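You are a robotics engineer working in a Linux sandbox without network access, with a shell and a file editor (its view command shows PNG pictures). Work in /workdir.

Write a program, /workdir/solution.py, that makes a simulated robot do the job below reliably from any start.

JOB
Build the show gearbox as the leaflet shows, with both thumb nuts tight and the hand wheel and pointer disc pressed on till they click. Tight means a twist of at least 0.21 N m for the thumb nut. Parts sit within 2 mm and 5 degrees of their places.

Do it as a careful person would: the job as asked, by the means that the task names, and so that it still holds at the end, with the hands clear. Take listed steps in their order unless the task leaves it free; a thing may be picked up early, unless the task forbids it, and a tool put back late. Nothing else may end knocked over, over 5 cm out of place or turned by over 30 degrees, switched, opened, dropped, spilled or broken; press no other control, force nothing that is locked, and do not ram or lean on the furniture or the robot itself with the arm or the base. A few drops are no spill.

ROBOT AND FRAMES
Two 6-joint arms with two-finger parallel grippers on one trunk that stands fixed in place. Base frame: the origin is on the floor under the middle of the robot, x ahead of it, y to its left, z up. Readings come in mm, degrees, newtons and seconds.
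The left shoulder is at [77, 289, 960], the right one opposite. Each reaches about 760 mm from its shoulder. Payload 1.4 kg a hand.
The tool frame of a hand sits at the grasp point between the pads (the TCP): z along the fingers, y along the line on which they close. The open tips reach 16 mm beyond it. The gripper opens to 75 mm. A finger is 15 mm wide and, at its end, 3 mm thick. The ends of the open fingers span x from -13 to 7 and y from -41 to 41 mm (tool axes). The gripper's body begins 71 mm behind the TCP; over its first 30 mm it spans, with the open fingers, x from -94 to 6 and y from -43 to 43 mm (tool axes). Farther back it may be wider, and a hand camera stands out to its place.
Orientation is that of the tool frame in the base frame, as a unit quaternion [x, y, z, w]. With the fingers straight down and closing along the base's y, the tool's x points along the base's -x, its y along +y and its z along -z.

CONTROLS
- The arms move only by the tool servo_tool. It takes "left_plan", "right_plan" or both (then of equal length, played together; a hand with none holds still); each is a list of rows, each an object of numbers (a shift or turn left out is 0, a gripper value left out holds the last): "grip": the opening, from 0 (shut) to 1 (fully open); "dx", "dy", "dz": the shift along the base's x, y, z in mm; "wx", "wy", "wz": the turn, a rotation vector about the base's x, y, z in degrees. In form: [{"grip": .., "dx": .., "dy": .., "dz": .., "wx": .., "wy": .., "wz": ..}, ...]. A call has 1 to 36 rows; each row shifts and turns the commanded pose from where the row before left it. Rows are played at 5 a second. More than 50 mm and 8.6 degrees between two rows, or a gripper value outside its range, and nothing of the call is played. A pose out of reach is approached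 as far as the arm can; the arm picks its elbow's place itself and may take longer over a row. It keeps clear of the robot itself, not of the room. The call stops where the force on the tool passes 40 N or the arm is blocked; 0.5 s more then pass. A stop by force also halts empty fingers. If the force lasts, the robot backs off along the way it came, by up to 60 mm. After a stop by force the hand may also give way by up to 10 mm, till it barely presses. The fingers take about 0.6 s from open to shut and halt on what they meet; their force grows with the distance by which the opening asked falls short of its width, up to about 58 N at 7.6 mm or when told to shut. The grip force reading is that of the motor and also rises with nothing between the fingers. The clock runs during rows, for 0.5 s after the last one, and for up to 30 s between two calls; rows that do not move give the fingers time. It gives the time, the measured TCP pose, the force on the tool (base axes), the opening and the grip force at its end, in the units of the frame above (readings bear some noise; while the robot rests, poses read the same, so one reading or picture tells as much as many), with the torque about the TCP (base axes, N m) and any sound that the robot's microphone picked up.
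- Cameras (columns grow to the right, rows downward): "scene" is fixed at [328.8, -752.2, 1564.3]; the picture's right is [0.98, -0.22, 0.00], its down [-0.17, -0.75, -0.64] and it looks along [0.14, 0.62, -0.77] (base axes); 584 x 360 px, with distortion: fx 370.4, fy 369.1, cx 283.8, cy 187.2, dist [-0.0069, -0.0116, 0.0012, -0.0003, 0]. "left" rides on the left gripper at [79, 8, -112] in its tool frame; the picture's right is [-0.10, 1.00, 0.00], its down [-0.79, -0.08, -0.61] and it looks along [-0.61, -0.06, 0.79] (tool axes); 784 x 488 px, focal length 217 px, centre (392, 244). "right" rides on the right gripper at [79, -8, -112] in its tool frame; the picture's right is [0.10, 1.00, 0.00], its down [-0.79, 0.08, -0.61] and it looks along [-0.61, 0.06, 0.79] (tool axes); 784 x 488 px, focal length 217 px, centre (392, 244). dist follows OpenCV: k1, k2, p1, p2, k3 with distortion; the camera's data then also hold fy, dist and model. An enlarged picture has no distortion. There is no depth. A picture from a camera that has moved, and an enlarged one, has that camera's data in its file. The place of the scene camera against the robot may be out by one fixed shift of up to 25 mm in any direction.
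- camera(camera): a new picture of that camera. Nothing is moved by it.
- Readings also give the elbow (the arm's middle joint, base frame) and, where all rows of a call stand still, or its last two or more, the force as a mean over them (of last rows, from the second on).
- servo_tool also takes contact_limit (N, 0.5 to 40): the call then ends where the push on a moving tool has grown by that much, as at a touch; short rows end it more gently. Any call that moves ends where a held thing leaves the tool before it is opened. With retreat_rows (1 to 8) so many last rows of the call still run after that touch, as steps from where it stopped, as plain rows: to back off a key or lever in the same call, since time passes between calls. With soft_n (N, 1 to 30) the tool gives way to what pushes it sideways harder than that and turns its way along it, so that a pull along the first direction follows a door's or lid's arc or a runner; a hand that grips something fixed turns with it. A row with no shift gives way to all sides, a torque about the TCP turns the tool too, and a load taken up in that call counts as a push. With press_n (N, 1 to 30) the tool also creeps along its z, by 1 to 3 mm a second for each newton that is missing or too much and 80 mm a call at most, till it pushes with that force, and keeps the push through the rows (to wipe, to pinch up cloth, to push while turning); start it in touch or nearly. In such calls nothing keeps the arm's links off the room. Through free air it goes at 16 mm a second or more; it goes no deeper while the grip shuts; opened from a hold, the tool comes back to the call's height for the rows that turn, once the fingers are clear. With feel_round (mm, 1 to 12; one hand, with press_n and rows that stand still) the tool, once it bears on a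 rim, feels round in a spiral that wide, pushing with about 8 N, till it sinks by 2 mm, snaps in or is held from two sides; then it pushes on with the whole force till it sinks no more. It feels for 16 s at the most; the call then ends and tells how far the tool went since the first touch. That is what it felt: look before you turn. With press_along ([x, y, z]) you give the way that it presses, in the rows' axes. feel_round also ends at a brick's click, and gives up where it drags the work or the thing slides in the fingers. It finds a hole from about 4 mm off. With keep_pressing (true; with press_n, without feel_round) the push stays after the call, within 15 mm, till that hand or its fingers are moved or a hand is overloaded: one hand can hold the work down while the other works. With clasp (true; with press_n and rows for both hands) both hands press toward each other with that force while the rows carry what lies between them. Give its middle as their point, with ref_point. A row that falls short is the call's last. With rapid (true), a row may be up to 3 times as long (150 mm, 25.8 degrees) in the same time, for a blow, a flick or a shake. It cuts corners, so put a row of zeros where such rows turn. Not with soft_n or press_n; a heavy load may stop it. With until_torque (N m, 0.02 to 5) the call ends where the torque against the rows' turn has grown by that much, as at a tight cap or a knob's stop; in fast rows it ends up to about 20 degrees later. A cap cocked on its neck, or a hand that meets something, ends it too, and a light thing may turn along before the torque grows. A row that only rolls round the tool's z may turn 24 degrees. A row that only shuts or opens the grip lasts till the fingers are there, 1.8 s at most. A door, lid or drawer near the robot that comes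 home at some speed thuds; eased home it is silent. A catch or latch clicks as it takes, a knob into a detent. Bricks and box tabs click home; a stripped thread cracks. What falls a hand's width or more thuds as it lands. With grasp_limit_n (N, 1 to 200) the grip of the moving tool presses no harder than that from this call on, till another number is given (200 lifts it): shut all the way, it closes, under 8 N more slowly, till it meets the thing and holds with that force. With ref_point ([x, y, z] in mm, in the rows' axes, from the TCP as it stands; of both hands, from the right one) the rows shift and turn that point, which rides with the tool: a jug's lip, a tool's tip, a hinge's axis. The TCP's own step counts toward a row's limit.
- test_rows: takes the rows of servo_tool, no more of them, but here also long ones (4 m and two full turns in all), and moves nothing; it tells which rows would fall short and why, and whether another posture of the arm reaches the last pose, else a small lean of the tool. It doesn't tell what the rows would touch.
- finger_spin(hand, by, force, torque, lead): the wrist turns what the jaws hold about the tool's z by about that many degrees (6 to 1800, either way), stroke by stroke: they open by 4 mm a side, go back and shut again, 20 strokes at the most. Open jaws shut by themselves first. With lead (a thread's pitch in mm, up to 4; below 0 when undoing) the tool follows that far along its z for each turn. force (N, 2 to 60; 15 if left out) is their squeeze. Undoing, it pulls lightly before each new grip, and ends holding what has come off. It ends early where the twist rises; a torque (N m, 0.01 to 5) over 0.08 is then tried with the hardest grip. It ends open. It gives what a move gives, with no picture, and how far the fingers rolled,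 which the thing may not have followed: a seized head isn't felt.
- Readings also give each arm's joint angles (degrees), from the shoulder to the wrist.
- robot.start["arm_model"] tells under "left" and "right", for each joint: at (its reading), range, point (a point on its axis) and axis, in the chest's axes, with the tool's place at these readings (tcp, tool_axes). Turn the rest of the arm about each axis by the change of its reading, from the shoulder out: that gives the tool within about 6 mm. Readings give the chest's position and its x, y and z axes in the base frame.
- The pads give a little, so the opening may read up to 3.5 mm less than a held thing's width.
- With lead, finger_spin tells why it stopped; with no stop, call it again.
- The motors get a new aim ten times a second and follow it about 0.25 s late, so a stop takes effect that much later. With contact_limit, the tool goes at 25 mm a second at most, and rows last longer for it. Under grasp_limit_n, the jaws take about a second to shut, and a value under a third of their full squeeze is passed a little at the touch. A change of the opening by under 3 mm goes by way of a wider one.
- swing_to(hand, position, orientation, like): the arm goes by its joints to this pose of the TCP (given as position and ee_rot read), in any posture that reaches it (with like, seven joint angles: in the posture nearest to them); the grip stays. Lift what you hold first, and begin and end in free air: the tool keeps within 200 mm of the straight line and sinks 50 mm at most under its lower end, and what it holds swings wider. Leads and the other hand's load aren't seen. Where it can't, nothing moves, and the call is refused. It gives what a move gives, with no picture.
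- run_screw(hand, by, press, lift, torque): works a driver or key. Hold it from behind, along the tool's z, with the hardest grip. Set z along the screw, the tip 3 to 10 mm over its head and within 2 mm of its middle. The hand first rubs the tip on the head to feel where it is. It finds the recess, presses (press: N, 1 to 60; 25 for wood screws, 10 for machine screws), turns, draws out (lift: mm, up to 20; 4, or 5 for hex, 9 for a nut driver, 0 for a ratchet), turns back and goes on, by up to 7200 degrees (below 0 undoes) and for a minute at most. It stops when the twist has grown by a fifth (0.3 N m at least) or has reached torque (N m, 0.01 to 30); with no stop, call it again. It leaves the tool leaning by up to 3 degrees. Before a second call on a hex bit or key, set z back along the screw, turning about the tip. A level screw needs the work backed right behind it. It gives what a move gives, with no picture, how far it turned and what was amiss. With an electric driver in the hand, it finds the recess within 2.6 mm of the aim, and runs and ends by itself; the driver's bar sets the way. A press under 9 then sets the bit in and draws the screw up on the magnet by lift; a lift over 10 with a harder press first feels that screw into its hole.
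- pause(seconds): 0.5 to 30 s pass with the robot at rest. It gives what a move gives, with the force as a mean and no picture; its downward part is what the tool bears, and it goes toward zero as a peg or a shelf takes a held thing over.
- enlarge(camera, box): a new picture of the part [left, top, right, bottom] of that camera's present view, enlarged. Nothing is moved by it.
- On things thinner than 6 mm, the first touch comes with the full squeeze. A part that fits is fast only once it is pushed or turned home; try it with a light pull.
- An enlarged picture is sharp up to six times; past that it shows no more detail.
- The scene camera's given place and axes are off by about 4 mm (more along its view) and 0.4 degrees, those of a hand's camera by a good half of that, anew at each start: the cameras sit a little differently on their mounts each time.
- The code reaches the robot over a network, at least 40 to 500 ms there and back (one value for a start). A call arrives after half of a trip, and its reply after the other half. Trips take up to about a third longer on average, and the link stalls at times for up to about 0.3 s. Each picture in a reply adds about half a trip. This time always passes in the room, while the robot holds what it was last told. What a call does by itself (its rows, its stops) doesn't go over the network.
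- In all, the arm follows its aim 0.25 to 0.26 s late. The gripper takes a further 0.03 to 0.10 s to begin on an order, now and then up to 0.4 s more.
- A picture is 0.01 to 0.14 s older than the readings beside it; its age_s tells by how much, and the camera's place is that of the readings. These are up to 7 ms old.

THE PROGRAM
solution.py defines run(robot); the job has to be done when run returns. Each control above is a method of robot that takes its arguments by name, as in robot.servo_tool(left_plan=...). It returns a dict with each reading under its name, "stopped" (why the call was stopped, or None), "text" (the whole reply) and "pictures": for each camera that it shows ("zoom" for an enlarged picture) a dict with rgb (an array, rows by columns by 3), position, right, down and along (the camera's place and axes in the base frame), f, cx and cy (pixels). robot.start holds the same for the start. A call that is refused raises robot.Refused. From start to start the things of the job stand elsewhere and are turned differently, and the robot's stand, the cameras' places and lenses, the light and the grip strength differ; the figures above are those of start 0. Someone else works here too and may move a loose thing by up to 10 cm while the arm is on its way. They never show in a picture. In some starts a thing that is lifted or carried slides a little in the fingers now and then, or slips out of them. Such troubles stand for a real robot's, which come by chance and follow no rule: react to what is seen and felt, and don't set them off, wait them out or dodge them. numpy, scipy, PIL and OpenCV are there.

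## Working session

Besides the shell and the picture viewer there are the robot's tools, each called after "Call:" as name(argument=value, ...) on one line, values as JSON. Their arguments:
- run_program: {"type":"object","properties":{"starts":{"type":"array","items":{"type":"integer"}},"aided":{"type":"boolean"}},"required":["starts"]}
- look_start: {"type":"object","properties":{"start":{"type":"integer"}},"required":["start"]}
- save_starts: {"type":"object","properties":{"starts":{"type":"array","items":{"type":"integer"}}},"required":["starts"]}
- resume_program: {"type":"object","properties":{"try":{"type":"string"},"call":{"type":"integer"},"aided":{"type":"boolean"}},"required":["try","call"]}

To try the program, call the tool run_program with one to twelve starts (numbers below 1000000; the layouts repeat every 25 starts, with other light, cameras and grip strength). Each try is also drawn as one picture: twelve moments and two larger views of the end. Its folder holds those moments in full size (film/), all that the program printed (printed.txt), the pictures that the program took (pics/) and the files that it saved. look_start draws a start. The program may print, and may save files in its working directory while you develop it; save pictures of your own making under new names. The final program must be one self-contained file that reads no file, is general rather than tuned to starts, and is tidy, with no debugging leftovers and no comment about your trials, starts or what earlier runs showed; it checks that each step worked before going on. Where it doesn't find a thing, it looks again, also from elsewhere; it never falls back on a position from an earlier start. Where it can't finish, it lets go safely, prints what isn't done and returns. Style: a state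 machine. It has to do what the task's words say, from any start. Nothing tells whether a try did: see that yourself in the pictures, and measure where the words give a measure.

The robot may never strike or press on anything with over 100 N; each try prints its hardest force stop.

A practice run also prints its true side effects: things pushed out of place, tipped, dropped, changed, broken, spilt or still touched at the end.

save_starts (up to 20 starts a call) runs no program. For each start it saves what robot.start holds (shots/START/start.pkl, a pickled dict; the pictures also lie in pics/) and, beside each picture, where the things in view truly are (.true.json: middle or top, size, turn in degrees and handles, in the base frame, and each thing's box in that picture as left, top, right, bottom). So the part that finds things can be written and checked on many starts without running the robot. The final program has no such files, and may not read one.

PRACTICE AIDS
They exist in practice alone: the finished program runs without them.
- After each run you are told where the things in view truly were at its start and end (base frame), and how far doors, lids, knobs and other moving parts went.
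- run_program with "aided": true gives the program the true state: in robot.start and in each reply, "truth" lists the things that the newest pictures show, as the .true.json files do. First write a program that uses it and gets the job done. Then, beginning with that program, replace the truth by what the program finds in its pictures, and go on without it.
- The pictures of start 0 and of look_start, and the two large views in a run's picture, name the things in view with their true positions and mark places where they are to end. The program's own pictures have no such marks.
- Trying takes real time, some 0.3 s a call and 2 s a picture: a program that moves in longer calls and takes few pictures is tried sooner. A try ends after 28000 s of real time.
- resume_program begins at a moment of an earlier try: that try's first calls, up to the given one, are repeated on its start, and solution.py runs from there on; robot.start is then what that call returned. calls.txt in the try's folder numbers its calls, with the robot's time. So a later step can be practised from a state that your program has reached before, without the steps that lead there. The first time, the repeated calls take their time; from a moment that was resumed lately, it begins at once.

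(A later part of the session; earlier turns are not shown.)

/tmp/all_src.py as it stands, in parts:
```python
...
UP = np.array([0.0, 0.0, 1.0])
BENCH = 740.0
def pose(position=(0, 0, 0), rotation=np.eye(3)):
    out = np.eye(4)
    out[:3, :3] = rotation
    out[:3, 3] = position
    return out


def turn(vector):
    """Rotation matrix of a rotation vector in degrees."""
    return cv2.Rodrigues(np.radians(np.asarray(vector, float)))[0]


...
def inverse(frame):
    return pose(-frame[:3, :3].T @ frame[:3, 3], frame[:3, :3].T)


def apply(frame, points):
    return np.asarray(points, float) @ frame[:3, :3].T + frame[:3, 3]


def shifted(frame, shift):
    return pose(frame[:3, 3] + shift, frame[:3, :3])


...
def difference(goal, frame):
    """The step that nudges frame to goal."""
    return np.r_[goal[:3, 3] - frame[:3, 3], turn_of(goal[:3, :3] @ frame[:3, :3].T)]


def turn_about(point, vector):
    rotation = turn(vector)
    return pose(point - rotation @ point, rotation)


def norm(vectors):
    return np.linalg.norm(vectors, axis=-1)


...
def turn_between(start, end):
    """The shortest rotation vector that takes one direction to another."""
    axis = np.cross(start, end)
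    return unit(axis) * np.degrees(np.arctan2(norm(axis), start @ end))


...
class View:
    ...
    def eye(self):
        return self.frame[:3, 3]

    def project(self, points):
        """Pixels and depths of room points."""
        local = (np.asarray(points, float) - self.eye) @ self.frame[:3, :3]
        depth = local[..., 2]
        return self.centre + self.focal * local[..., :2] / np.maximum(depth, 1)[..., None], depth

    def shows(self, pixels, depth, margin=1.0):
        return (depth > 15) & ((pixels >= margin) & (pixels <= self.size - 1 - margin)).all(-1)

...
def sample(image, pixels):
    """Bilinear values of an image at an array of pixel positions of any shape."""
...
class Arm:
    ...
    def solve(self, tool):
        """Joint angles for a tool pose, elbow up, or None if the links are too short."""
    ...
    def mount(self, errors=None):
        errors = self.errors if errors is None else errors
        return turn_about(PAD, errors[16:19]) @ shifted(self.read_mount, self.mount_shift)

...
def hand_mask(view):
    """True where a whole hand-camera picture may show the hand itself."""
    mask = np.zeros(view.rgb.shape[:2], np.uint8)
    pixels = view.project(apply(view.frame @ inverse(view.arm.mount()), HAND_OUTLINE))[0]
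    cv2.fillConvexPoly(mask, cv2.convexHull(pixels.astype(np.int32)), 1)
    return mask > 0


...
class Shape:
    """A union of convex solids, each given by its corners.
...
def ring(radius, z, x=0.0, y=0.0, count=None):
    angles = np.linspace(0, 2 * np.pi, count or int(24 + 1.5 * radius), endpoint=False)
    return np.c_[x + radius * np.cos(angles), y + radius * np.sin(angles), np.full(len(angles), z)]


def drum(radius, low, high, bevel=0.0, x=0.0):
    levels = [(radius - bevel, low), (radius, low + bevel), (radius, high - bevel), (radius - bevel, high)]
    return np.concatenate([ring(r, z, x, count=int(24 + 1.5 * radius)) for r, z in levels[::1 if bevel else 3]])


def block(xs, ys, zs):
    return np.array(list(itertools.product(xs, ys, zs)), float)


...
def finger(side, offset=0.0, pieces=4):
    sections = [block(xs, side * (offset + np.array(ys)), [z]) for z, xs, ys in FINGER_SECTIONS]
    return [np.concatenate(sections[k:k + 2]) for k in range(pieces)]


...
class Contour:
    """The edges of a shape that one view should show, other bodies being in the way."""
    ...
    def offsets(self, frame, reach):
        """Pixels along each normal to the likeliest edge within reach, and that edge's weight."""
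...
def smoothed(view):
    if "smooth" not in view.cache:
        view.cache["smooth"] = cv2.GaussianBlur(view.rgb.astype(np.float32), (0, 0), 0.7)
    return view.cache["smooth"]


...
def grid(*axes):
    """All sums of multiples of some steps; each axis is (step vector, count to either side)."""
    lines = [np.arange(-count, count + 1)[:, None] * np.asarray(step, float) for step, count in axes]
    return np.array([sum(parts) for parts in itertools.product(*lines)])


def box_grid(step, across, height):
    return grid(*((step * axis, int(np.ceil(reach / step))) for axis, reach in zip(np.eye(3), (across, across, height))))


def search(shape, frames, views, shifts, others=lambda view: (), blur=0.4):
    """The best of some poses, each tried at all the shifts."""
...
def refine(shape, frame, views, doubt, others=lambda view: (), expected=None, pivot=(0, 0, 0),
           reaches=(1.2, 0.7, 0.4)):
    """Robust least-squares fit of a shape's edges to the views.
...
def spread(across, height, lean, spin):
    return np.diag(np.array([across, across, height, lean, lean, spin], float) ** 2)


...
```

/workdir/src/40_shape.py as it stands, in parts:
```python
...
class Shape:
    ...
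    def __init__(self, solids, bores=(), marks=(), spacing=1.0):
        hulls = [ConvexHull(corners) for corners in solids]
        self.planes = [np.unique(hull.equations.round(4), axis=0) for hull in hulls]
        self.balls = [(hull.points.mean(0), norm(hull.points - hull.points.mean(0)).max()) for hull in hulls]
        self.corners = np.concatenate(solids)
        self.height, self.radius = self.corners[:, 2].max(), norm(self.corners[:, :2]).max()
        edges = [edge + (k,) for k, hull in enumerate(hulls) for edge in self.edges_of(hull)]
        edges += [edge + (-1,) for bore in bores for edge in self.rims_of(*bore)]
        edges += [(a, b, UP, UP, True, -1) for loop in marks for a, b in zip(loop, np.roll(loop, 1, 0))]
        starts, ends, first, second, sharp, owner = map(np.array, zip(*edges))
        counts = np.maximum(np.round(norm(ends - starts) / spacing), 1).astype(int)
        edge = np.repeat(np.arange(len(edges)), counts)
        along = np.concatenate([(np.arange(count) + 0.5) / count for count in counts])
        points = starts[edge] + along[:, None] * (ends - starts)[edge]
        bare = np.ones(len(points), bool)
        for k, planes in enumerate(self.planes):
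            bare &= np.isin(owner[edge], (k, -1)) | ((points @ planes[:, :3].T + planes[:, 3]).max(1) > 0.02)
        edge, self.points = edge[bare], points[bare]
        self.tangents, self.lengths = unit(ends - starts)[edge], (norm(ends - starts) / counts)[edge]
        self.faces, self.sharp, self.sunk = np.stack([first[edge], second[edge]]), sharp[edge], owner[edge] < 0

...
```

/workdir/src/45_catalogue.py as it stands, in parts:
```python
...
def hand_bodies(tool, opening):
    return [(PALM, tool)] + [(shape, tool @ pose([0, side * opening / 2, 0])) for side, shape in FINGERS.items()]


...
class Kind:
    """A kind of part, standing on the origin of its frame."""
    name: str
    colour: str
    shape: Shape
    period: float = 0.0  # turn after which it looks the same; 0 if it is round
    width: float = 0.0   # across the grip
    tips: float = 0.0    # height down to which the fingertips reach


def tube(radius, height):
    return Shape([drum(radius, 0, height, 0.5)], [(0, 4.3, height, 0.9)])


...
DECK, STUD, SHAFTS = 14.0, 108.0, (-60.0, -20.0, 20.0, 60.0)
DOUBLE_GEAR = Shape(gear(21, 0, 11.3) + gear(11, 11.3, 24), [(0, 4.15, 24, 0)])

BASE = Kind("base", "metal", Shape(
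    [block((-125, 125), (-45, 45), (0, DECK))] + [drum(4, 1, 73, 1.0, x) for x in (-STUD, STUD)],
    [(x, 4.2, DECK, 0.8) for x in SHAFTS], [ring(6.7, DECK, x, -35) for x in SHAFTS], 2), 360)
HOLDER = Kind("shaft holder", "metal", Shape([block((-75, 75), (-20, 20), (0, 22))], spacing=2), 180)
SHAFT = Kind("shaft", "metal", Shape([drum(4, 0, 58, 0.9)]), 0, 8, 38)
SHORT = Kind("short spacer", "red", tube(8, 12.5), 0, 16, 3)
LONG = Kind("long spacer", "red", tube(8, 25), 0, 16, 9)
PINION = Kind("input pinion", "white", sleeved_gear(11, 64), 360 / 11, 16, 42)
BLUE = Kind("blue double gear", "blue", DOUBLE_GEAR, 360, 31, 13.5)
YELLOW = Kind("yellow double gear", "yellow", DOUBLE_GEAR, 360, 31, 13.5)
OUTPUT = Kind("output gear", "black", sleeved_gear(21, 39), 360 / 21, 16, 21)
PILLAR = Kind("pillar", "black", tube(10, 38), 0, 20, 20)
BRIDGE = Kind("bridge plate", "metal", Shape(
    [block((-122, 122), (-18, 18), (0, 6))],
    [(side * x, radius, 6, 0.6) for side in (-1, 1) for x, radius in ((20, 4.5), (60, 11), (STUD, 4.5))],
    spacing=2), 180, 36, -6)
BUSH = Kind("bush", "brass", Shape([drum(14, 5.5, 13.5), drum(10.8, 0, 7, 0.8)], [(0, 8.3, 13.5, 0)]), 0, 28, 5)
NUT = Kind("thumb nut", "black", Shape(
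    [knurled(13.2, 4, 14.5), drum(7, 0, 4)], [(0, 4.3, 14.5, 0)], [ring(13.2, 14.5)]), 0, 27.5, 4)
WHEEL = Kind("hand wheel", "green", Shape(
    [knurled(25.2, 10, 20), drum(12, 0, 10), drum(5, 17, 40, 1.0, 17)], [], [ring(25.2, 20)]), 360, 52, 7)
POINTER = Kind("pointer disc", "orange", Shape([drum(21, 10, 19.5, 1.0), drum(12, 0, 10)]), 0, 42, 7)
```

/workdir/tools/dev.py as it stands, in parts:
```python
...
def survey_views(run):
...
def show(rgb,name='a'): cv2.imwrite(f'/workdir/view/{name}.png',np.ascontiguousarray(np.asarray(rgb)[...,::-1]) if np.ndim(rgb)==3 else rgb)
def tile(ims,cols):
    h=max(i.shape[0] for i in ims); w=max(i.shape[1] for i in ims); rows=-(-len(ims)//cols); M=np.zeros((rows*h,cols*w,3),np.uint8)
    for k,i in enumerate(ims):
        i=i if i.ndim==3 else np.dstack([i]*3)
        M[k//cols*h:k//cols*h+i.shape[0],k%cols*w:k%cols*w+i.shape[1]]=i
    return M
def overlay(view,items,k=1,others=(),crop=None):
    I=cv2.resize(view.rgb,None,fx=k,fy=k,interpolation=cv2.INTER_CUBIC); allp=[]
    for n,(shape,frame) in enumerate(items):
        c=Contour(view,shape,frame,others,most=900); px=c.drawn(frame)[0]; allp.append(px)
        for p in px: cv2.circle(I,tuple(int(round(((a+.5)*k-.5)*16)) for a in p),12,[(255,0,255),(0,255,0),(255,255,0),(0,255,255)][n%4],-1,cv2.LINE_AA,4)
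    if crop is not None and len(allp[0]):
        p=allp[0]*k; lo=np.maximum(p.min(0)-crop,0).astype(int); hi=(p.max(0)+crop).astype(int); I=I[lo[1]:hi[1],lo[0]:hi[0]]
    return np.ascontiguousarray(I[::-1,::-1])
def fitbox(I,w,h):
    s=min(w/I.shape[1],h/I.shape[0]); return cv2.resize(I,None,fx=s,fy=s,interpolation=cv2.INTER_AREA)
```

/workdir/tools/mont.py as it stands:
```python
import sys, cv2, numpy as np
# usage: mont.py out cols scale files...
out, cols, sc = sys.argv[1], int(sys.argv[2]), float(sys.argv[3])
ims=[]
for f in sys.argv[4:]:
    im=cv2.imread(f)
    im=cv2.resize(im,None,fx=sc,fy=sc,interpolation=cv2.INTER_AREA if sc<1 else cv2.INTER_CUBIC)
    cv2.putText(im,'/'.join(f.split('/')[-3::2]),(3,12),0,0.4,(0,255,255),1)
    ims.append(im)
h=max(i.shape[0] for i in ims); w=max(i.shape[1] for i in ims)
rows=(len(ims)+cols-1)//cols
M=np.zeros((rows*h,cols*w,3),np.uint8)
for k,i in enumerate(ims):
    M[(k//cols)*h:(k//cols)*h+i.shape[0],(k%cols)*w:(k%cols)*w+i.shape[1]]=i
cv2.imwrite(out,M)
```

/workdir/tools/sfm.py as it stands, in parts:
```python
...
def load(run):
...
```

```bash
cd /workdir && cat > src/55_find.py <<'EOF'
# ---------------------------------------------------------------- finding things


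def calibrate_mount(arm, views):
    """Finds where the camera sits from enlarged pictures of the open fingertips."""
    fingers = Shape(finger(-1, views[0].opening / 2, 2) + finger(1, views[0].opening / 2, 2), spacing=0.5)
    fingers.sharp[:] = False
    for view in views:
        view.frame = arm.read_mount
    fit = search(fingers, [np.eye(4)], views, box_grid(1.5, 12, 12), blur=0.8)
    fit = search(fingers, [fit.frame], views, box_grid(0.5, 2.5, 5), blur=0.3)
    fit = search(fingers, [fit.frame], views, box_grid(0.2, 0.8, 1.6), blur=0.15)
    arm.mount_shift = -fit.frame[:3, 3]
    return fit.support
EOF
cat > /tmp/a.py <<'EOF'
exec(open('/workdir/tools/dev.py').read())
arms,V,_=survey_views('009_start2'); ims=[]
for arm,k in zip(arms,(0,5)):
    for v in V[26+k:29+k]:
        t=time.time(); print(calibrate_mount(arm,[v]),arm.mount_shift,time.time()-t)
        v.frame=arm.mount(); sh=Shape(finger(-1,v.opening/2,2)+finger(1,v.opening/2,2)); sh.sharp[:]=False
        if v.opening>70: ims.append(overlay(v,[(sh,np.eye(4))]))
show(tile(ims[:4],2))
EOF
python3 /tmp/a.py
```

```text
0.45878681540489197 [-0.1 -1.   2. ] 0.2030928134918213
0.566864013671875 [-0.3 -1.   2.4] 0.17641377449035645
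0.5745350122451782 [-1.  -1.2  3.8] 0.1804037094116211
0.3331260681152344 [ 1.2  2.  -3. ] 0.15647554397583008
0.3448517322540283 [ 0.9  2.  -2.3] 0.16037368774414062
0.47361308336257935 [ 0.4  2.  -1.5] 0.19376444816589355
```

View /workdir/view/a.png

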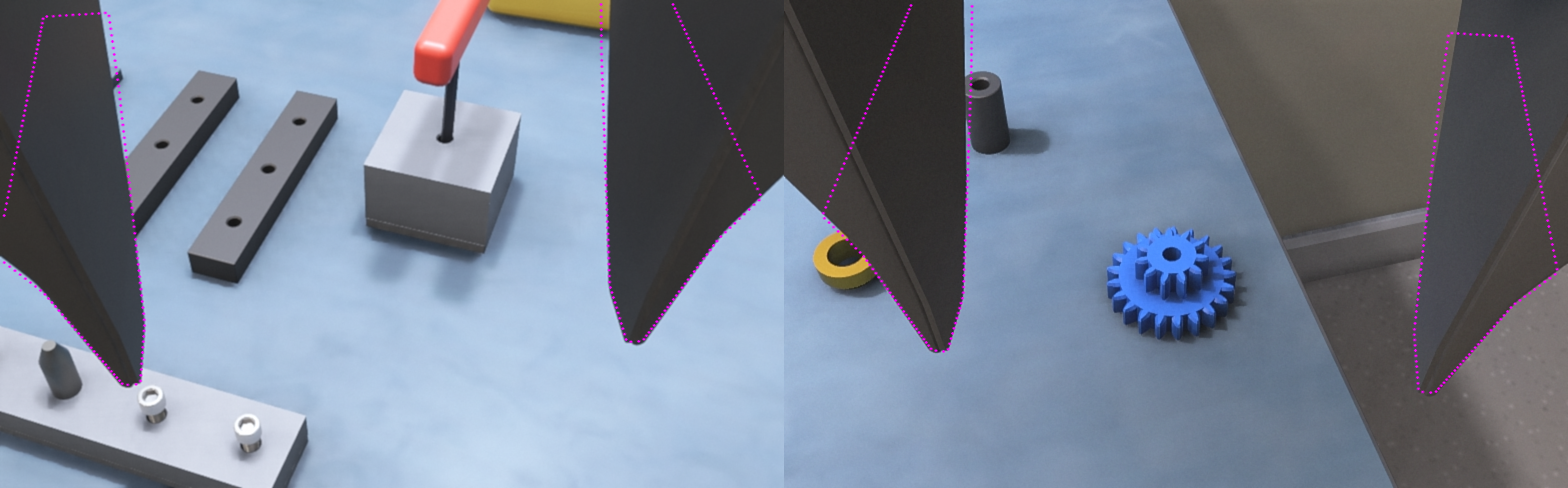

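```bash
cd /workdir && cat >> src/55_find.py <<'EOF'


BENCH_TINT = np.array([0.50, 0.64, 0.80])
# Ranges of hue, saturation and brightness, in pictures balanced so that the bench has its usual tint.
COLOURS = {
    "red": ((-25, 9), (0.4, 1), (0.2, 9)),
    "orange": ((10, 29), (0.4, 1), (0.3, 9)),
    "brass": ((30, 56), (0.3, 1), (0.12, 9)),
    "yellow": ((38, 70), (0.3, 1), (0.25, 9)),
    "green": ((110, 170), (0.35, 1), (0.15, 9)),
    "blue": ((200, 235), (0.56, 1), (0.25, 9)),
    "black": ((-25, 335), (0, 0.3), (0, 0.52)),
    "white": ((-25, 335), (0, 0.22), (0.4, 9)),
    "metal": ((-25, 335), (0, 0.26), (0, 9)),
    "bench": ((195, 225), (0.27, 0.55), (0.2, 9)),
}


def bench_colour(views):
    """The bench's colour as one camera sees it."""
    spots = grid(([12, 0, 0], 16), ([0, 12, 0], 40)) + [430, 0, BENCH]
    seen = []
    for view in views:
        pixels, weight = sight(view, spots)
        seen.append(sample(view.rgb, pixels[weight > 0]))
    return np.median(np.concatenate(seen), 0)


def colour_mask(view, colour):
    if "hsv" not in view.cache:
        hsv = cv2.cvtColor(smoothed(view) * np.float32(BENCH_TINT / view.arm.bench_colour), cv2.COLOR_RGB2HSV)
        hsv[..., 0] = (hsv[..., 0] + 25) % 360 - 25
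        view.cache["hsv"] = hsv
    low, high = np.array(COLOURS[colour], float).T
    return cv2.inRange(view.cache["hsv"], low, high)


def sight(view, points):
    """Pixels of room points in a whole picture, and how well it shows each: 0 if not at all."""
    if "hand" not in view.cache:
        view.cache["hand"] = hand_mask(view).astype(np.uint8)
    pixels, depth = view.project(points)
    distance = norm(points - view.eye)
    steepness = (view.eye[2] - points[..., 2]) / distance
    shown = view.shows(pixels, depth) & (sample(view.cache["hand"], pixels) == 0) & (steepness > 0.3)
    return pixels, shown * steepness * (200 / distance) ** 2
EOF
cat > /tmp/a.py <<'EOF'
exec(open('/workdir/tools/dev.py').read())
pal=dict(bench=(0,0,0),metal=(110,110,110),white=(255,255,255),black=(160,0,200),red=(255,0,0),orange=(255,128,0),brass=(150,100,0),yellow=(255,255,0),green=(0,255,0),blue=(0,80,255))
ims=[]
for s in map(int,sys.argv[1:]):
    arms,V,truth=pickle.load(open(f'cache/cal{s}.pkl','rb'))
    for a in arms: a.bench_colour=bench_colour([v for v in V if v.arm is a]); print(s,a.bench_colour)
    X,Y=np.meshgrid(np.arange(800,150,-1.6),np.arange(560,-680,-1.6),indexing='ij'); P=np.dstack([X,Y,0*X+750])
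    M=0;C=0;Wt=1e-6
    for v in V:
        px,w=sight(v,P); L=np.zeros_like(v.rgb); L[:]=(0,70,70)
        for c,p in pal.items(): L[colour_mask(v,c)>0]=p
        M=M+w[...,None]*sample(v.rgb,px); C=C+w[...,None]*sample(L,px); Wt=Wt+w[...,None]
    ims+=[(M/Wt).astype(np.uint8),(C/Wt).astype(np.uint8)]
show(tile(ims,2))
EOF
python3 /tmp/a.py 0 4 5 9
```

```text
0 [107. 127. 146.]
0 [147. 169. 193.]
4 [110. 130. 152.]
4 [153. 169. 184.]
5 [128. 149. 168.]
5 [131. 150. 173.]
9 [134. 158. 190.]
9 [147. 168. 193.]
```

View /workdir/view/a.png

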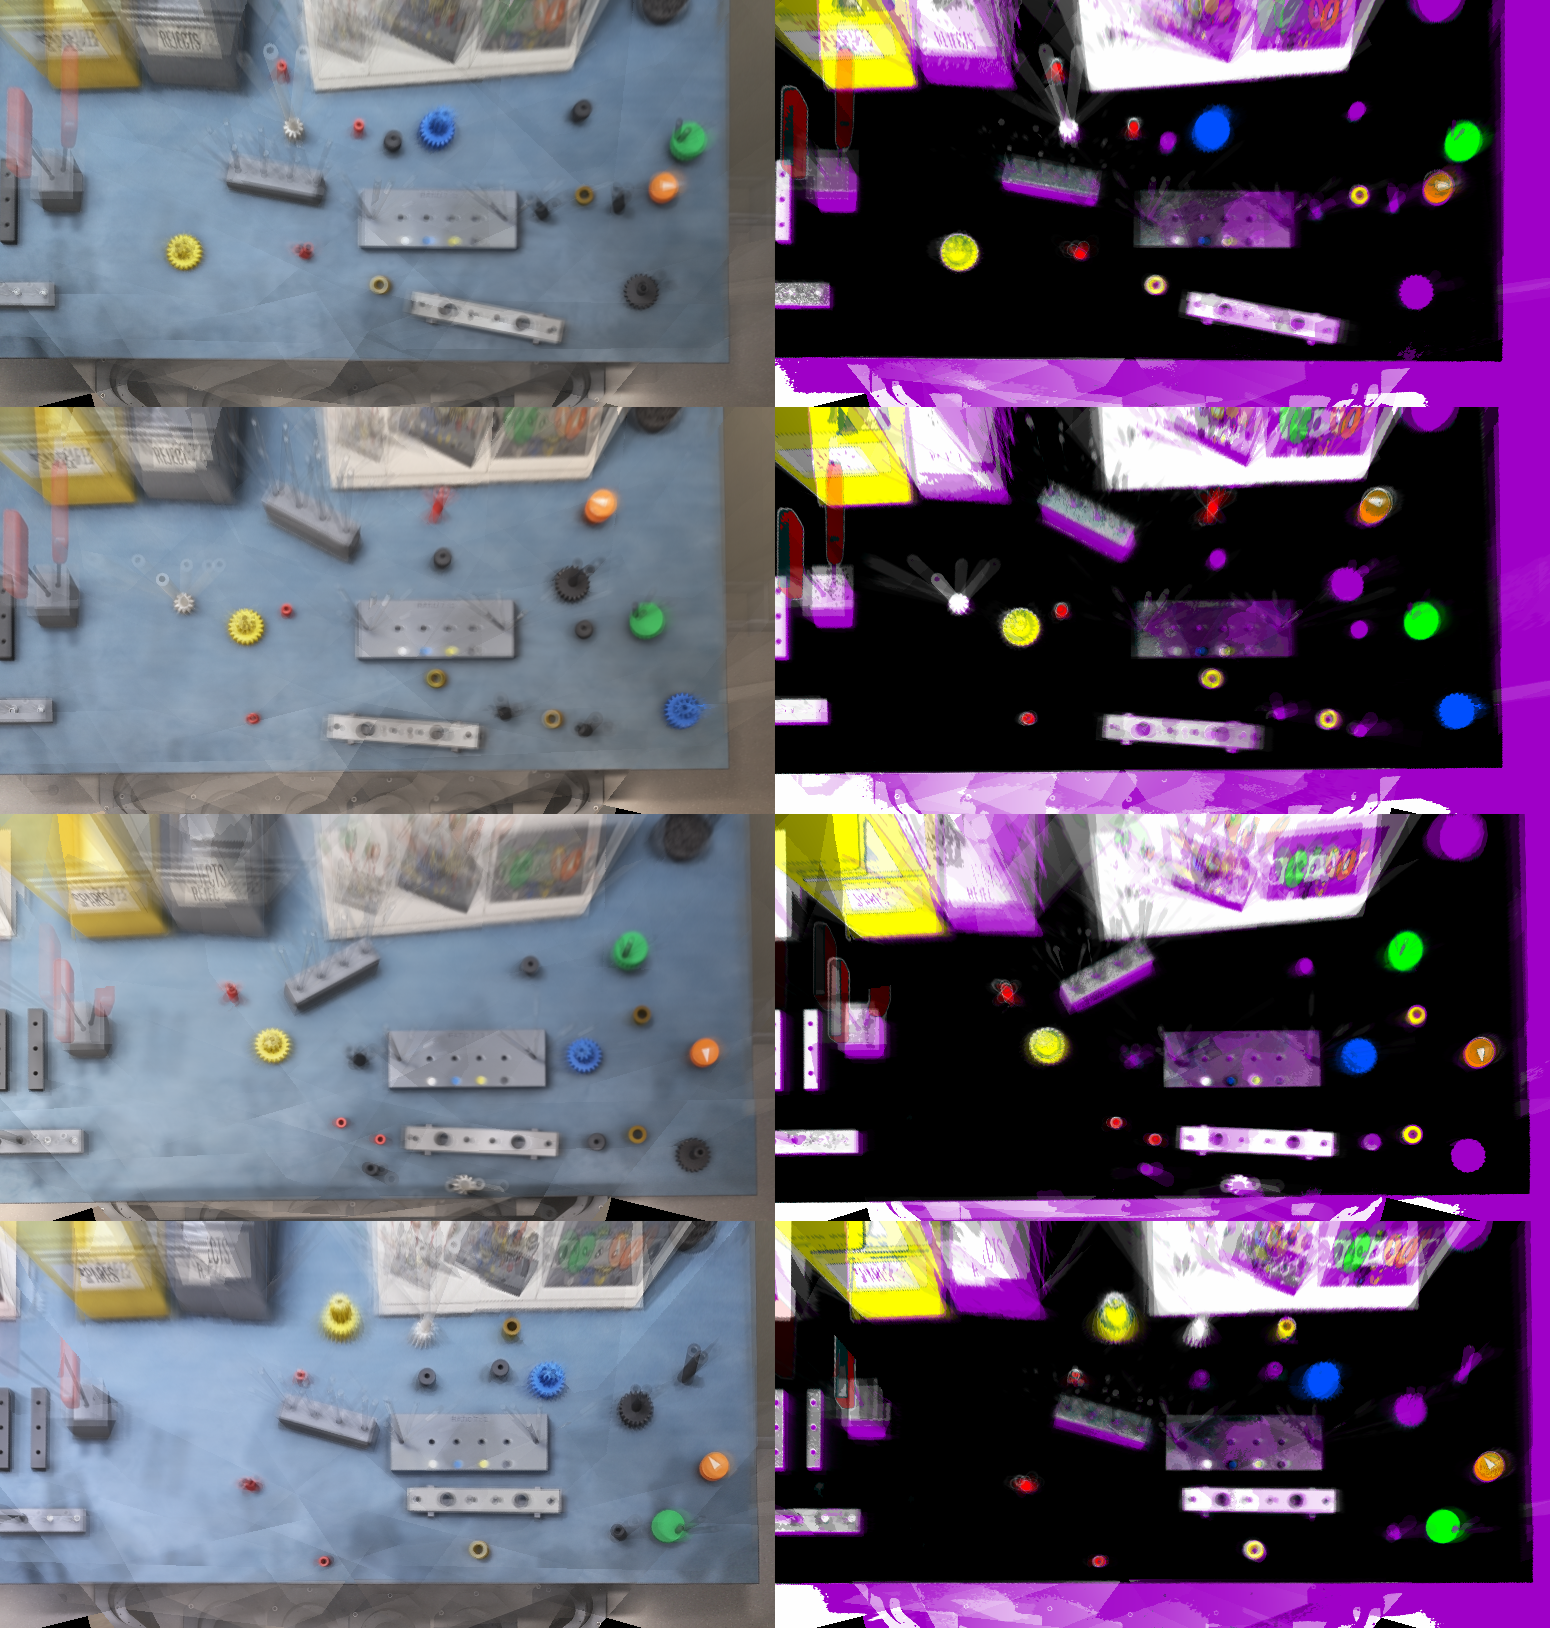

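```bash
cd /workdir && python3 - <<'EOF'
p='/workdir/src/55_find.py'; s=open(p).read()
a=s.index('BENCH_TINT ='); b=s.index('def bench_colour')
s=s[:a]+'''BENCH_TINT = np.array([0.59, 0.69, 0.80])
# Ranges of hue, saturation and brightness, in pictures balanced so that the bench has its usual tint.
COLOURS = {
    "red": ((-25, 10), (0.4, 1), (0.2, 9)),
    "orange": ((12, 32), (0.4, 1), (0.3, 9)),
    "brass": ((30, 54), (0.35, 1), (0.12, 9)),
    "yellow": ((38, 68), (0.35, 1), (0.25, 9)),
    "green": ((105, 165), (0.35, 1), (0.15, 9)),
    "blue": ((200, 235), (0.47, 1), (0.25, 9)),
    "black": ((-25, 335), (0, 0.2), (0, 0.58)),
    "white": ((-25, 335), (0, 0.16), (0.4, 9)),
    "metal": ((-25, 335), (0, 0.18), (0, 9)),
    "bench": ((190, 230), (0.18, 0.46), (0.2, 9)),
}


'''+s[b:]+'''

def views_of(views, point, count):
    """The whole pictures that show a point best."""
    weights = np.array([sight(view, point[None])[1][0] for view in views])
    return [views[k] for k in np.argsort(-weights)[:count] if weights[k] > 0.12 * weights.max()]


class Mosaic:
    """The bench from above: at each spot, the share of the pictures that see a colour there."""

    STEP, CORNER, SIZE = 2.0, np.array([130.0, -760.0]), (340, 700)

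    def __init__(self, views, height):
        self.views, self.shares = views, {}
        spots = self.CORNER + self.STEP * np.moveaxis(np.indices(self.SIZE), 0, -1)
        self.spots = np.dstack([spots, np.full(self.SIZE, BENCH + height)])
        self.sights = [[part.astype(np.float32) for part in sight(view, self.spots)] for view in views]
        self.weight = sum(weight for _, weight in self.sights)

    def share(self, colour):
        if colour not in self.shares:
            votes = sum(weight * sample(colour_mask(view, colour), pixels)
                        for view, (pixels, weight) in zip(self.views, self.sights))
            self.shares[colour] = votes / (255 * self.weight + 1e-6)
        return self.shares[colour]

    def blobs(self, kind, rest, count):
        """Poses at which the outline of a part, resting like this, covers a patch of its colour."""
        corners = apply(rest, kind.shape.corners)
        corners = corners[ConvexHull(corners[:, :2]).vertices]
        reach = norm(corners[:, :2])
        half = int(reach.max() / self.STEP) + 8
        is_round = np.ptp(corners[:, :2], axis=0).min() > 1.8 * reach.max()
        yaws = [0.0] if is_round else np.linspace(0, 180, int(0.7 * reach.max()) + 4, endpoint=False)
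        best, best_yaw = np.zeros(self.SIZE, np.float32), np.zeros(self.SIZE)
        for yaw in yaws:
            inside = np.zeros((2 * half + 1,) * 2, np.uint8)
            cv2.fillConvexPoly(inside, np.int32((corners @ turn([0, 0, -yaw]))[:, 1::-1] / self.STEP + half + 0.5), 1)
            away = cv2.distanceTransform(1 - inside, cv2.DIST_L2, 3)
            around = (away > 2) & (away < 6)
            score = cv2.filter2D(self.share(kind.colour), -1, np.float32(inside / inside.sum() - around / around.sum()))
            best_yaw[score > best], best = yaw, np.maximum(best, score)
        peaks = np.argwhere((best == ndimage.maximum_filter(best, 15)) & (best > 0.2))
        peaks = sorted(map(tuple, peaks), key=lambda peak: -best[peak])[:count]
        return [(pose([*self.spots[peak][:2], BENCH], turn([0, 0, best_yaw[peak]])) @ rest, best[peak])
                for peak in peaks]


@dataclass(eq=False)
class Thing:
    kind: Kind
    frame: np.ndarray
    merit: float = 0.0
    placed: bool = False

    @property
    def middle(self):
        return apply(self.frame, self.kind.shape.middle)


def in_the_way(things):
    """For a view, the bodies that may hide something: its own hand and these things."""
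    def bodies(view):
        tool = view.frame @ inverse(view.arm.mount())
        return hand_bodies(tool, view.opening) + [(thing.kind.shape, thing.frame) for thing in things]
    return bodies


def locate(kind, frame, views, across, height, others=(), lean=0.5):
    """Fits a part that is roughly at this pose and turned any way about its own axis."""
    shape, hiding = kind.shape, in_the_way(others)
    fit = search(shape, [frame], views, box_grid(1.5, across, height), hiding, blur=1.2)
    for step, count in kind.spins:
        frames = [fit.frame @ pose(rotation=turn([0, 0, step * k])) for k in range(count)]
        fit = search(shape, frames, views, box_grid(0.8, 2.4 if count < 10 else 0, min(height, 0.8)), hiding, blur=0.6)
        fit = refine(shape, fit.frame, views, spread(2, height / 3, lean, 3), hiding, reaches=(2.5, 1.2, 0.7))
    return refine(shape, fit.frame, views, spread(2, height / 3, lean, 3), hiding, reaches=(2, 1.2, 0.7, 0.4))


def find(mosaic, wanted, known, height=1.5):
    """The things that the mosaic shows among the wanted kinds, where no known thing is."""
    candidates = []
    for kind in dict.fromkeys(wanted):
        for frame, score in mosaic.blobs(kind, pose([0, 0, kind.raised]), wanted.count(kind) + 5):
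            if not any(overlap(Thing(kind, frame), other) for other in known):
                views = views_of(mosaic.views, frame[:3, 3], 6 if kind.shape.radius < 50 else 12)
                fit = locate(kind, frame, views, 4 + height, height)
                candidates.append(Thing(kind, fit.frame, fit.support + score / 2))
    found, wanted = [], list(wanted)
    for thing in sorted(candidates, key=lambda thing: -thing.merit):
        if thing.kind in wanted and thing.merit > 0.6 and not any(overlap(thing, other) for other in found):
            wanted.remove(thing.kind)
            found.append(thing)
    find.candidates = candidates
    return found


def overlap(one, other):
    return any(a.kind.shape.distance(apply(inverse(a.frame), [*b.middle[:2], a.middle[2]])) < 3
               for a, b in ((one, other), (other, one)))


def level(arms, views, things):
    """Shifts and tilts the room's frame so that the feet of these things lie on the bench."""
    feet = np.array([apply(thing.frame, [0, 0, -thing.kind.raised]) for thing in things])
    middle, weights = np.array([450.0, 0.0, BENCH]), np.ones(len(feet))
    terms = np.c_[np.ones(len(feet)), (feet - middle)[:, :2]]
    for tolerance in (4, 2, 1, 0.5, 0.5):
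        plane = np.linalg.solve((terms.T * weights) @ terms + np.diag([0.01, 500, 500]),
                                terms.T @ (weights * (feet[:, 2] - BENCH)))
        weights = 1 / (1 + ((terms @ plane + BENCH - feet[:, 2]) / tolerance) ** 2)
    motion = shifted(turn_about(middle, turn_between(np.r_[-plane[1:], 1], UP)), -plane[0] * UP)
    for arm in arms:
        arm.levelling = motion @ arm.levelling
    for item in (*views, *things):
        item.frame = motion @ item.frame
'''
open(p,'w').write(s)
p='/workdir/src/40_shape.py'; s=open(p).read()
s=s.replace('''        edges = [edge + (k,)''','''        self.middle = UP * self.height / 2
        edges = [edge + (k,)''')
open(p,'w').write(s)
p='/workdir/src/45_catalogue.py'; s=open(p).read()
a=s.index('    period: float'); b=s.index('def tube')
s=s[:a]+'''    width: float = 0.0   # across the grip
    tips: float = 0.0    # height down to which the fingertips reach
    spins: tuple = ()    # (step, count) of the turns that tell how it is turned; none if it is round
    raised: float = 0.0  # height of what it lies on


'''+s[b:]
s=s.replace("SHAFTS], 2), 360)","SHAFTS], 2), spins=((180, 2),))").replace("spacing=2), 180)","spacing=2))")
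s=s.replace("), 0, 8, 38)","), 8, 38, raised=5)").replace("), 0, 16,","), 16,").replace("360 / 11, 16, 42)","16, 42, (SMALL_TOOTH,))").replace("360, 31, 13.5)","31, 13.5, (BIG_TOOTH, (360 / 21, 21)))")
s=s.replace("360 / 21, 16, 21)","16, 21, (BIG_TOOTH,))").replace("), 0, 20, 20)","), 20, 20)").replace("180, 36, -6)","36, -6, raised=12)").replace("), 0, 28, 5)","), 28, 5)").replace("), 0, 27.5, 4)","), 27.5, 4)").replace("360, 52, 7)","52, 7, ((15, 24),))").replace("), 0, 42, 7)","), 42, 7)")
s=s.replace("DOUBLE_GEAR = ","SMALL_TOOTH, BIG_TOOTH = (360 / 66, 6), (360 / 126, 6)\nDOUBLE_GEAR = ")
open(p,'w').write(s)
EOF
cat > tools/det.py <<'EOF'
exec(open('/workdir/tools/dev.py').read())
KIT=[SHORT,SHORT,LONG,PINION,BLUE,YELLOW,OUTPUT,PILLAR,PILLAR,BUSH,BUSH,NUT,NUT,WHEEL,POINTER]
for s in sys.argv[1:]:
    arms,A,truth=pickle.load(open(f'cache/cal{s}.pkl','rb')); V=A[:24]; t0=time.time()
    for a in arms: a.bench_colour=bench_colour([v for v in V if v.arm is a])
    T=find(Mosaic(V,9),[SHORT,SHORT,LONG,BUSH,BUSH,WHEEL,POINTER,BLUE],[],9); z1=[round(t.frame[2,3]-BENCH,1) for t in T]
    level(arms,A,T); t1=time.time()
    T=find(Mosaic(V,16),[BASE,BRIDGE,HOLDER],[]); C=find.candidates; t2=time.time()
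    T+=find(Mosaic(V,9),KIT,T); C=C+find.candidates; level(arms,A,T)
    print(s,len(T),'times %.1f %.1f %.1f'%(t1-t0,t2-t1,time.time()-t2),np.array(z1))
    print('  ',' '.join(f'{t.kind.name[:7]}:{t.merit:.2f}/{t.frame[2,3]-BENCH-t.kind.raised:.1f}' for t in T))
    print('   rejected',' '.join(f'{t.kind.name[:7]}:{t.merit:.2f}{"o" if any(overlap(t,u) for u in T) else ""}' for t in sorted(C,key=lambda t:-t.merit) if t not in T and t.merit>.7))
    for v in A: v.cache={}
    pickle.dump((arms,A,truth,[(t.kind.name,t.frame) for t in T]),open(f'cache/det{s}.pkl','wb'))
EOF
export OMP_NUM_THREADS=1; (python3 tools/det.py 0 1 2c 4 > /tmp/o1 2>&1 &  python3 tools/det.py 5 7 9 >/tmp/o2 2>&1; wait); cat /tmp/o1 /tmp/o2
```

```text
0 18 times 8.1 4.7 9.5 [ 0.4  2.8 -0.2 -0.4  0.2  0.  -0.8  2.9]
   bridge :1.29/0.6 base:1.25/1.7 shaft h:1.20/-0.5 thumb n:1.32/0.0 short s:1.30/0.2 yellow :1.30/-0.6 thumb n:1.29/0.3 long sp:1.29/0.5 hand wh:1.27/0.5 pillar:1.23/-0.3 pillar:1.23/-0.4 output :1.21/-0.2 bush:1.17/-0.8 blue do:1.16/0.3 pointer:1.15/-0.3 input p:1.11/-0.0 short s:1.06/-0.2 bush:1.02/0.3
   rejected shaft h:1.04 short s:0.90o shaft h:0.89o bridge :0.84 shaft h:0.83o long sp:0.82o long sp:0.79o thumb n:0.78 bridge :0.76 output :0.73 shaft h:0.71o
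1 18 times 7.6 4.6 10.1 [-3.6 -0.8 -6.  -1.5 -1.3 -1.3 -4.3 -1.6]
   bridge :1.30/0.1 shaft h:1.25/-0.8 base:1.20/1.7 thumb n:1.37/-0.0 bush:1.35/-0.4 long sp:1.32/-0.0 hand wh:1.32/0.1 pillar:1.31/-0.2 short s:1.29/0.0 thumb n:1.29/0.1 short s:1.27/-0.1 pillar:1.26/0.2 input p:1.23/0.2 yellow :1.21/0.3 output :1.21/0.1 blue do:1.17/1.0 pointer:1.15/-0.3 bush:1.13/-0.4
   rejected shaft h:0.99 short s:0.95o shaft h:0.94o long sp:0.91o shaft h:0.88o output :0.88 long sp:0.87o thumb n:0.81 bridge :0.74 thumb n:0.72
2c 18 times 7.7 4.1 8.8 [-5.5 -4.8 -1.9 -3.7 -3.3 -5.2 -6.6 -5.2]
   bridge :1.29/0.2 base:1.16/1.6 shaft h:1.01/-1.4 hand wh:1.30/-0.7 long sp:1.27/-0.1 pillar:1.25/-0.0 pillar:1.24/0.4 short s:1.20/-0.1 thumb n:1.20/-0.1 blue do:1.19/0.2 bush:1.19/-0.2 bush:1.18/-0.5 output :1.16/-0.2 short s:1.16/0.1 input p:1.09/0.4 yellow :1.05/0.7 pointer:1.04/-1.0 thumb n:0.93/1.3
   rejected shaft h:0.96o shaft h:0.95o short s:0.93o pillar:0.90o thumb n:0.90 bridge :0.86o shaft h:0.83o shaft h:0.83o pillar:0.80 long sp:0.78o output :0.77o long sp:0.76o
4 18 times 7.2 4.2 9.2 [ 1.7  0.4  4.  -1.6 -2.1  2.2  2.8  2.2]
   bridge :1.25/0.1 base:1.15/1.7 shaft h:1.06/-2.0 thumb n:1.39/-0.0 short s:1.38/0.4 thumb n:1.36/-0.5 hand wh:1.33/-0.0 pillar:1.32/-0.0 pillar:1.32/0.0 yellow :1.25/0.2 short s:1.25/0.1 input p:1.24/0.0 long sp:1.23/0.1 pointer:1.20/0.0 bush:1.19/-0.8 bush:1.18/-0.2 blue do:1.17/0.5 output :1.15/-0.2
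   rejected bridge :0.92o long sp:0.90o shaft h:0.86o short s:0.86o shaft h:0.85o long sp:0.82o bridge :0.79o thumb n:0.75 input p:0.71 thumb n:0.70
5 18 times 8.7 4.9 10.0 [-5.3 -3.3 -4.8 -1.4 -2.1 -2.2 -4.9 -7.8]
   bridge :1.33/0.2 base:1.25/1.8 shaft h:1.18/-0.4 thumb n:1.33/0.1 hand wh:1.26/0.3 long sp:1.25/-0.1 pointer:1.24/-0.1 short s:1.22/-0.4 output :1.22/-2.1 short s:1.21/-0.1 pillar:1.21/0.2 bush:1.17/-0.7 yellow :1.16/0.0 bush:1.13/-1.1 pillar:1.11/0.0 thumb n:1.03/0.3 input p:1.00/2.1 blue do:0.82/1.4
   rejected shaft h:1.09 shaft h:0.91o shaft h:0.90o short s:0.86o long sp:0.85o bridge :0.84o long sp:0.82o bridge :0.81
7 18 times 7.8 4.7 8.2 [-6.4 -3.7 -4.  -4.1  0.1 -2.5 -3.1 -6.4]
   bridge :1.34/-0.1 base:1.28/1.9 shaft h:1.21/-0.7 hand wh:1.35/0.2 pillar:1.34/-0.0 short s:1.33/0.2 thumb n:1.31/0.2 long sp:1.29/0.1 short s:1.28/-0.7 pillar:1.28/-0.1 output :1.25/-0.4 bush:1.22/0.0 bush:1.21/0.7 yellow :1.18/-0.2 input p:1.17/-0.0 blue do:1.14/-0.1 pointer:1.12/0.1 thumb n:0.64/0.4
   rejected shaft h:0.96 shaft h:0.93o short s:0.91o shaft h:0.88o long sp:0.84o long sp:0.84o output :0.79 pillar:0.73o bridge :0.72
9 18 times 7.7 4.2 10.3 [ 0.7 -1.6 -5.4 -1.1  1.   0.  -3.4 -6.8]
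   shaft h:1.22/-0.2 bridge :1.20/-0.1 base:1.13/2.3 hand wh:1.34/0.2 long sp:1.33/-0.1 pillar:1.32/0.0 bush:1.29/-0.1 output :1.26/-0.3 pillar:1.25/-0.2 thumb n:1.22/0.6 pointer:1.21/-0.1 short s:1.17/0.3 thumb n:1.17/0.5 bush:1.16/-0.6 blue do:1.15/0.5 input p:1.06/0.4 yellow :0.98/-1.8 short s:0.88/-2.0
   rejected short s:0.99o shaft h:0.95 shaft h:0.92o bush:0.86o shaft h:0.84o long sp:0.82o bridge :0.79 bridge :0.75 thumb n:0.71
```

```bash
cd /workdir && cat >> tools/dev.py <<'EOF'
KINDS={k.name:k for k in list(globals().values()) if isinstance(k,Kind)}
def load_det(s):
    arms,A,truth,T=pickle.load(open(f'/workdir/cache/det{s}.pkl','rb')); return arms,A,truth,[Thing(KINDS[n],f) for n,f in T]
EOF
cat > tools/shapes_fit.py <<'EOF'
exec(open('/workdir/tools/dev.py').read())
arms,A,truth,T=load_det('2c'); Z=[v for v in A if v.focal>220]; W=[v for v in A if v.focal<220]
for z,w in zip(Z,W[24:]): z.wide=w
L='shaft pinion yellow short nut stud hole blue pillar bush pointer output wheel long hole2 bridge'.split()
views={n:Z[2*k:2*k+2] for k,n in enumerate(L)}
def base(t,sx,sr,sh,sb,i,c,dy,dr,y0,y1,hx,lx): return Shape([block((-lx,lx),(-y0,y1),(0,t))]+[drum(sr,1,sh,sb,x) for x in (-sx,sx)],[(x*hx,i,t,min(c,1.3)) for x in (-3,-1,1,3)],[ring(dr,t,x*hx,-dy) for x in (-3,-1,1,3)],2)
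def bridge(sx,i1,c1,i2,c2,i3,c3,hx): return Shape([block((-122,122),(-18,18),(0,6))],[(s*x,i,6,min(c,1.3)) for s in (1,-1) for x,i,c in ((sx,i1,c1),(3*hx,i2,c2),(hx,i3,c3))],spacing=2)
groups={'base':[[v,v.wide] for v in views['stud']+views['hole']+views['hole2']],'bridge':[[v,v.wide] for v in views['bridge']]+[[W[8]],[W[20]],[W[10]],[W[22]]]}
M={'base':(base,dict(t=16,sx=108,sr=4,sh=75,sb=1,i=4.2,c=.8,dy=35,dr=6.7,y0=45,y1=45,hx=20,lx=125),BASE),
 'bridge':(bridge,dict(sx=108,i1=4.5,c1=.6,i2=11,c2=.6,i3=4.5,c3=.6,hx=20),BRIDGE)}
def cost(shape,frames,gs):
    c=[];w=[];out=[]
    for frame,vs in zip(frames,gs):
        f=refine(shape,frame,vs,spread(1,1,.2,.3),in_the_way([]),reaches=(.5,)); out.append(f.frame)
        for v in vs:
            C=Contour(v,shape,f.frame,in_the_way([])(v),most=3000); o,s=C.offsets(f.frame,.7); c.append(1-s*np.exp(-(o/C.scale/.35)**2)); w.append(shape.lengths[C.index]*min(C.scale,3))
    return np.average(np.concatenate(c),weights=np.concatenate(w)),out
n=sys.argv[1]
make,p,kind=M[n]; gs=groups[n]; F=next(t.frame for t in T if t.kind is kind).copy(); F[2,3]=BENCH+kind.raised
fr=[refine(make(**p),F,g,spread(1,1,.2,.3),in_the_way([])).frame for g in gs]; best,fr=cost(make(**p),fr,gs)
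for d in (.6,.2,.08):
    for k in p:
        for sg in (1,-1):
            while True:
                q=dict(p); q[k]+=sg*d
                if q[k]<0.05: break
                c,g=cost(make(**q),fr,gs)
                if c<best-1e-4: best,fr,p=c,g,q
                else: break
print(n,round(best,2),{k:round(v,2) for k,v in p.items()}); print(np.array([difference(f,F) for f in fr]))
show(tile([fitbox(overlay(g[0],[(make(**p),f)],1.5,crop=20),780,480) for g,f in list(zip(gs,fr))[:4 if n=='base' else 2]],2),n)
EOF
export OMP_NUM_THREADS=1; (python3 tools/shapes_fit.py base > /tmp/o1 2>&1 &  python3 tools/shapes_fit.py bridge >/tmp/o2 2>&1; wait); cat /tmp/o1 /tmp/o2; python3 tools/mont.py view/a.png 1 1 view/base.png view/bridge.png; python3 -c "
import cv2;I=cv2.imread('/workdir/view/a.png');cv2.imwrite('/workdir/view/a.png',I[:1440])"
```

```text
base 0.39 {'t': 14.88, 'sx': 108, 'sr': 4, 'sh': 73.92, 'sb': 4.0, 'i': 4.0, 'c': 0.8, 'dy': 35.8, 'dr': 6.58, 'y0': 45, 'y1': 44.92, 'hx': 20, 'lx': 125}
[[ 0.04 -0.81  1.14 -0.06  0.43 -0.05]
 [-1.03 -0.65  0.41 -0.    0.24 -0.15]
 [-0.63 -0.68  1.42  0.16  0.59 -0.12]
 [-0.57 -0.12  1.01  0.09  0.41  0.09]
 [ 0.58  0.29  0.99  0.06 -0.1  -0.01]
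 [-0.47 -0.09  0.84 -0.08  0.28 -0.12]]
bridge 0.39 {'sx': 107.8, 'i1': 4.42, 'c1': 0.52, 'i2': 11, 'c2': 0.8, 'i3': 4.5, 'c3': 0.8, 'hx': 20}
[[-0.12  0.44  0.71  0.16 -0.66  0.01]
 [-0.21 -0.22  0.7  -0.01  0.56 -0.01]
 [-0.11 -0.19  0.21  0.09 -0.26 -0.06]
 [ 0.47 -0.05  0.73  0.15 -0.51 -0.01]
 [-0.26 -0.02  0.99  0.44 -0.17  0.09]
 [ 0.31  0.34 -0.19 -0.04 -0.04 -0.01]]
```

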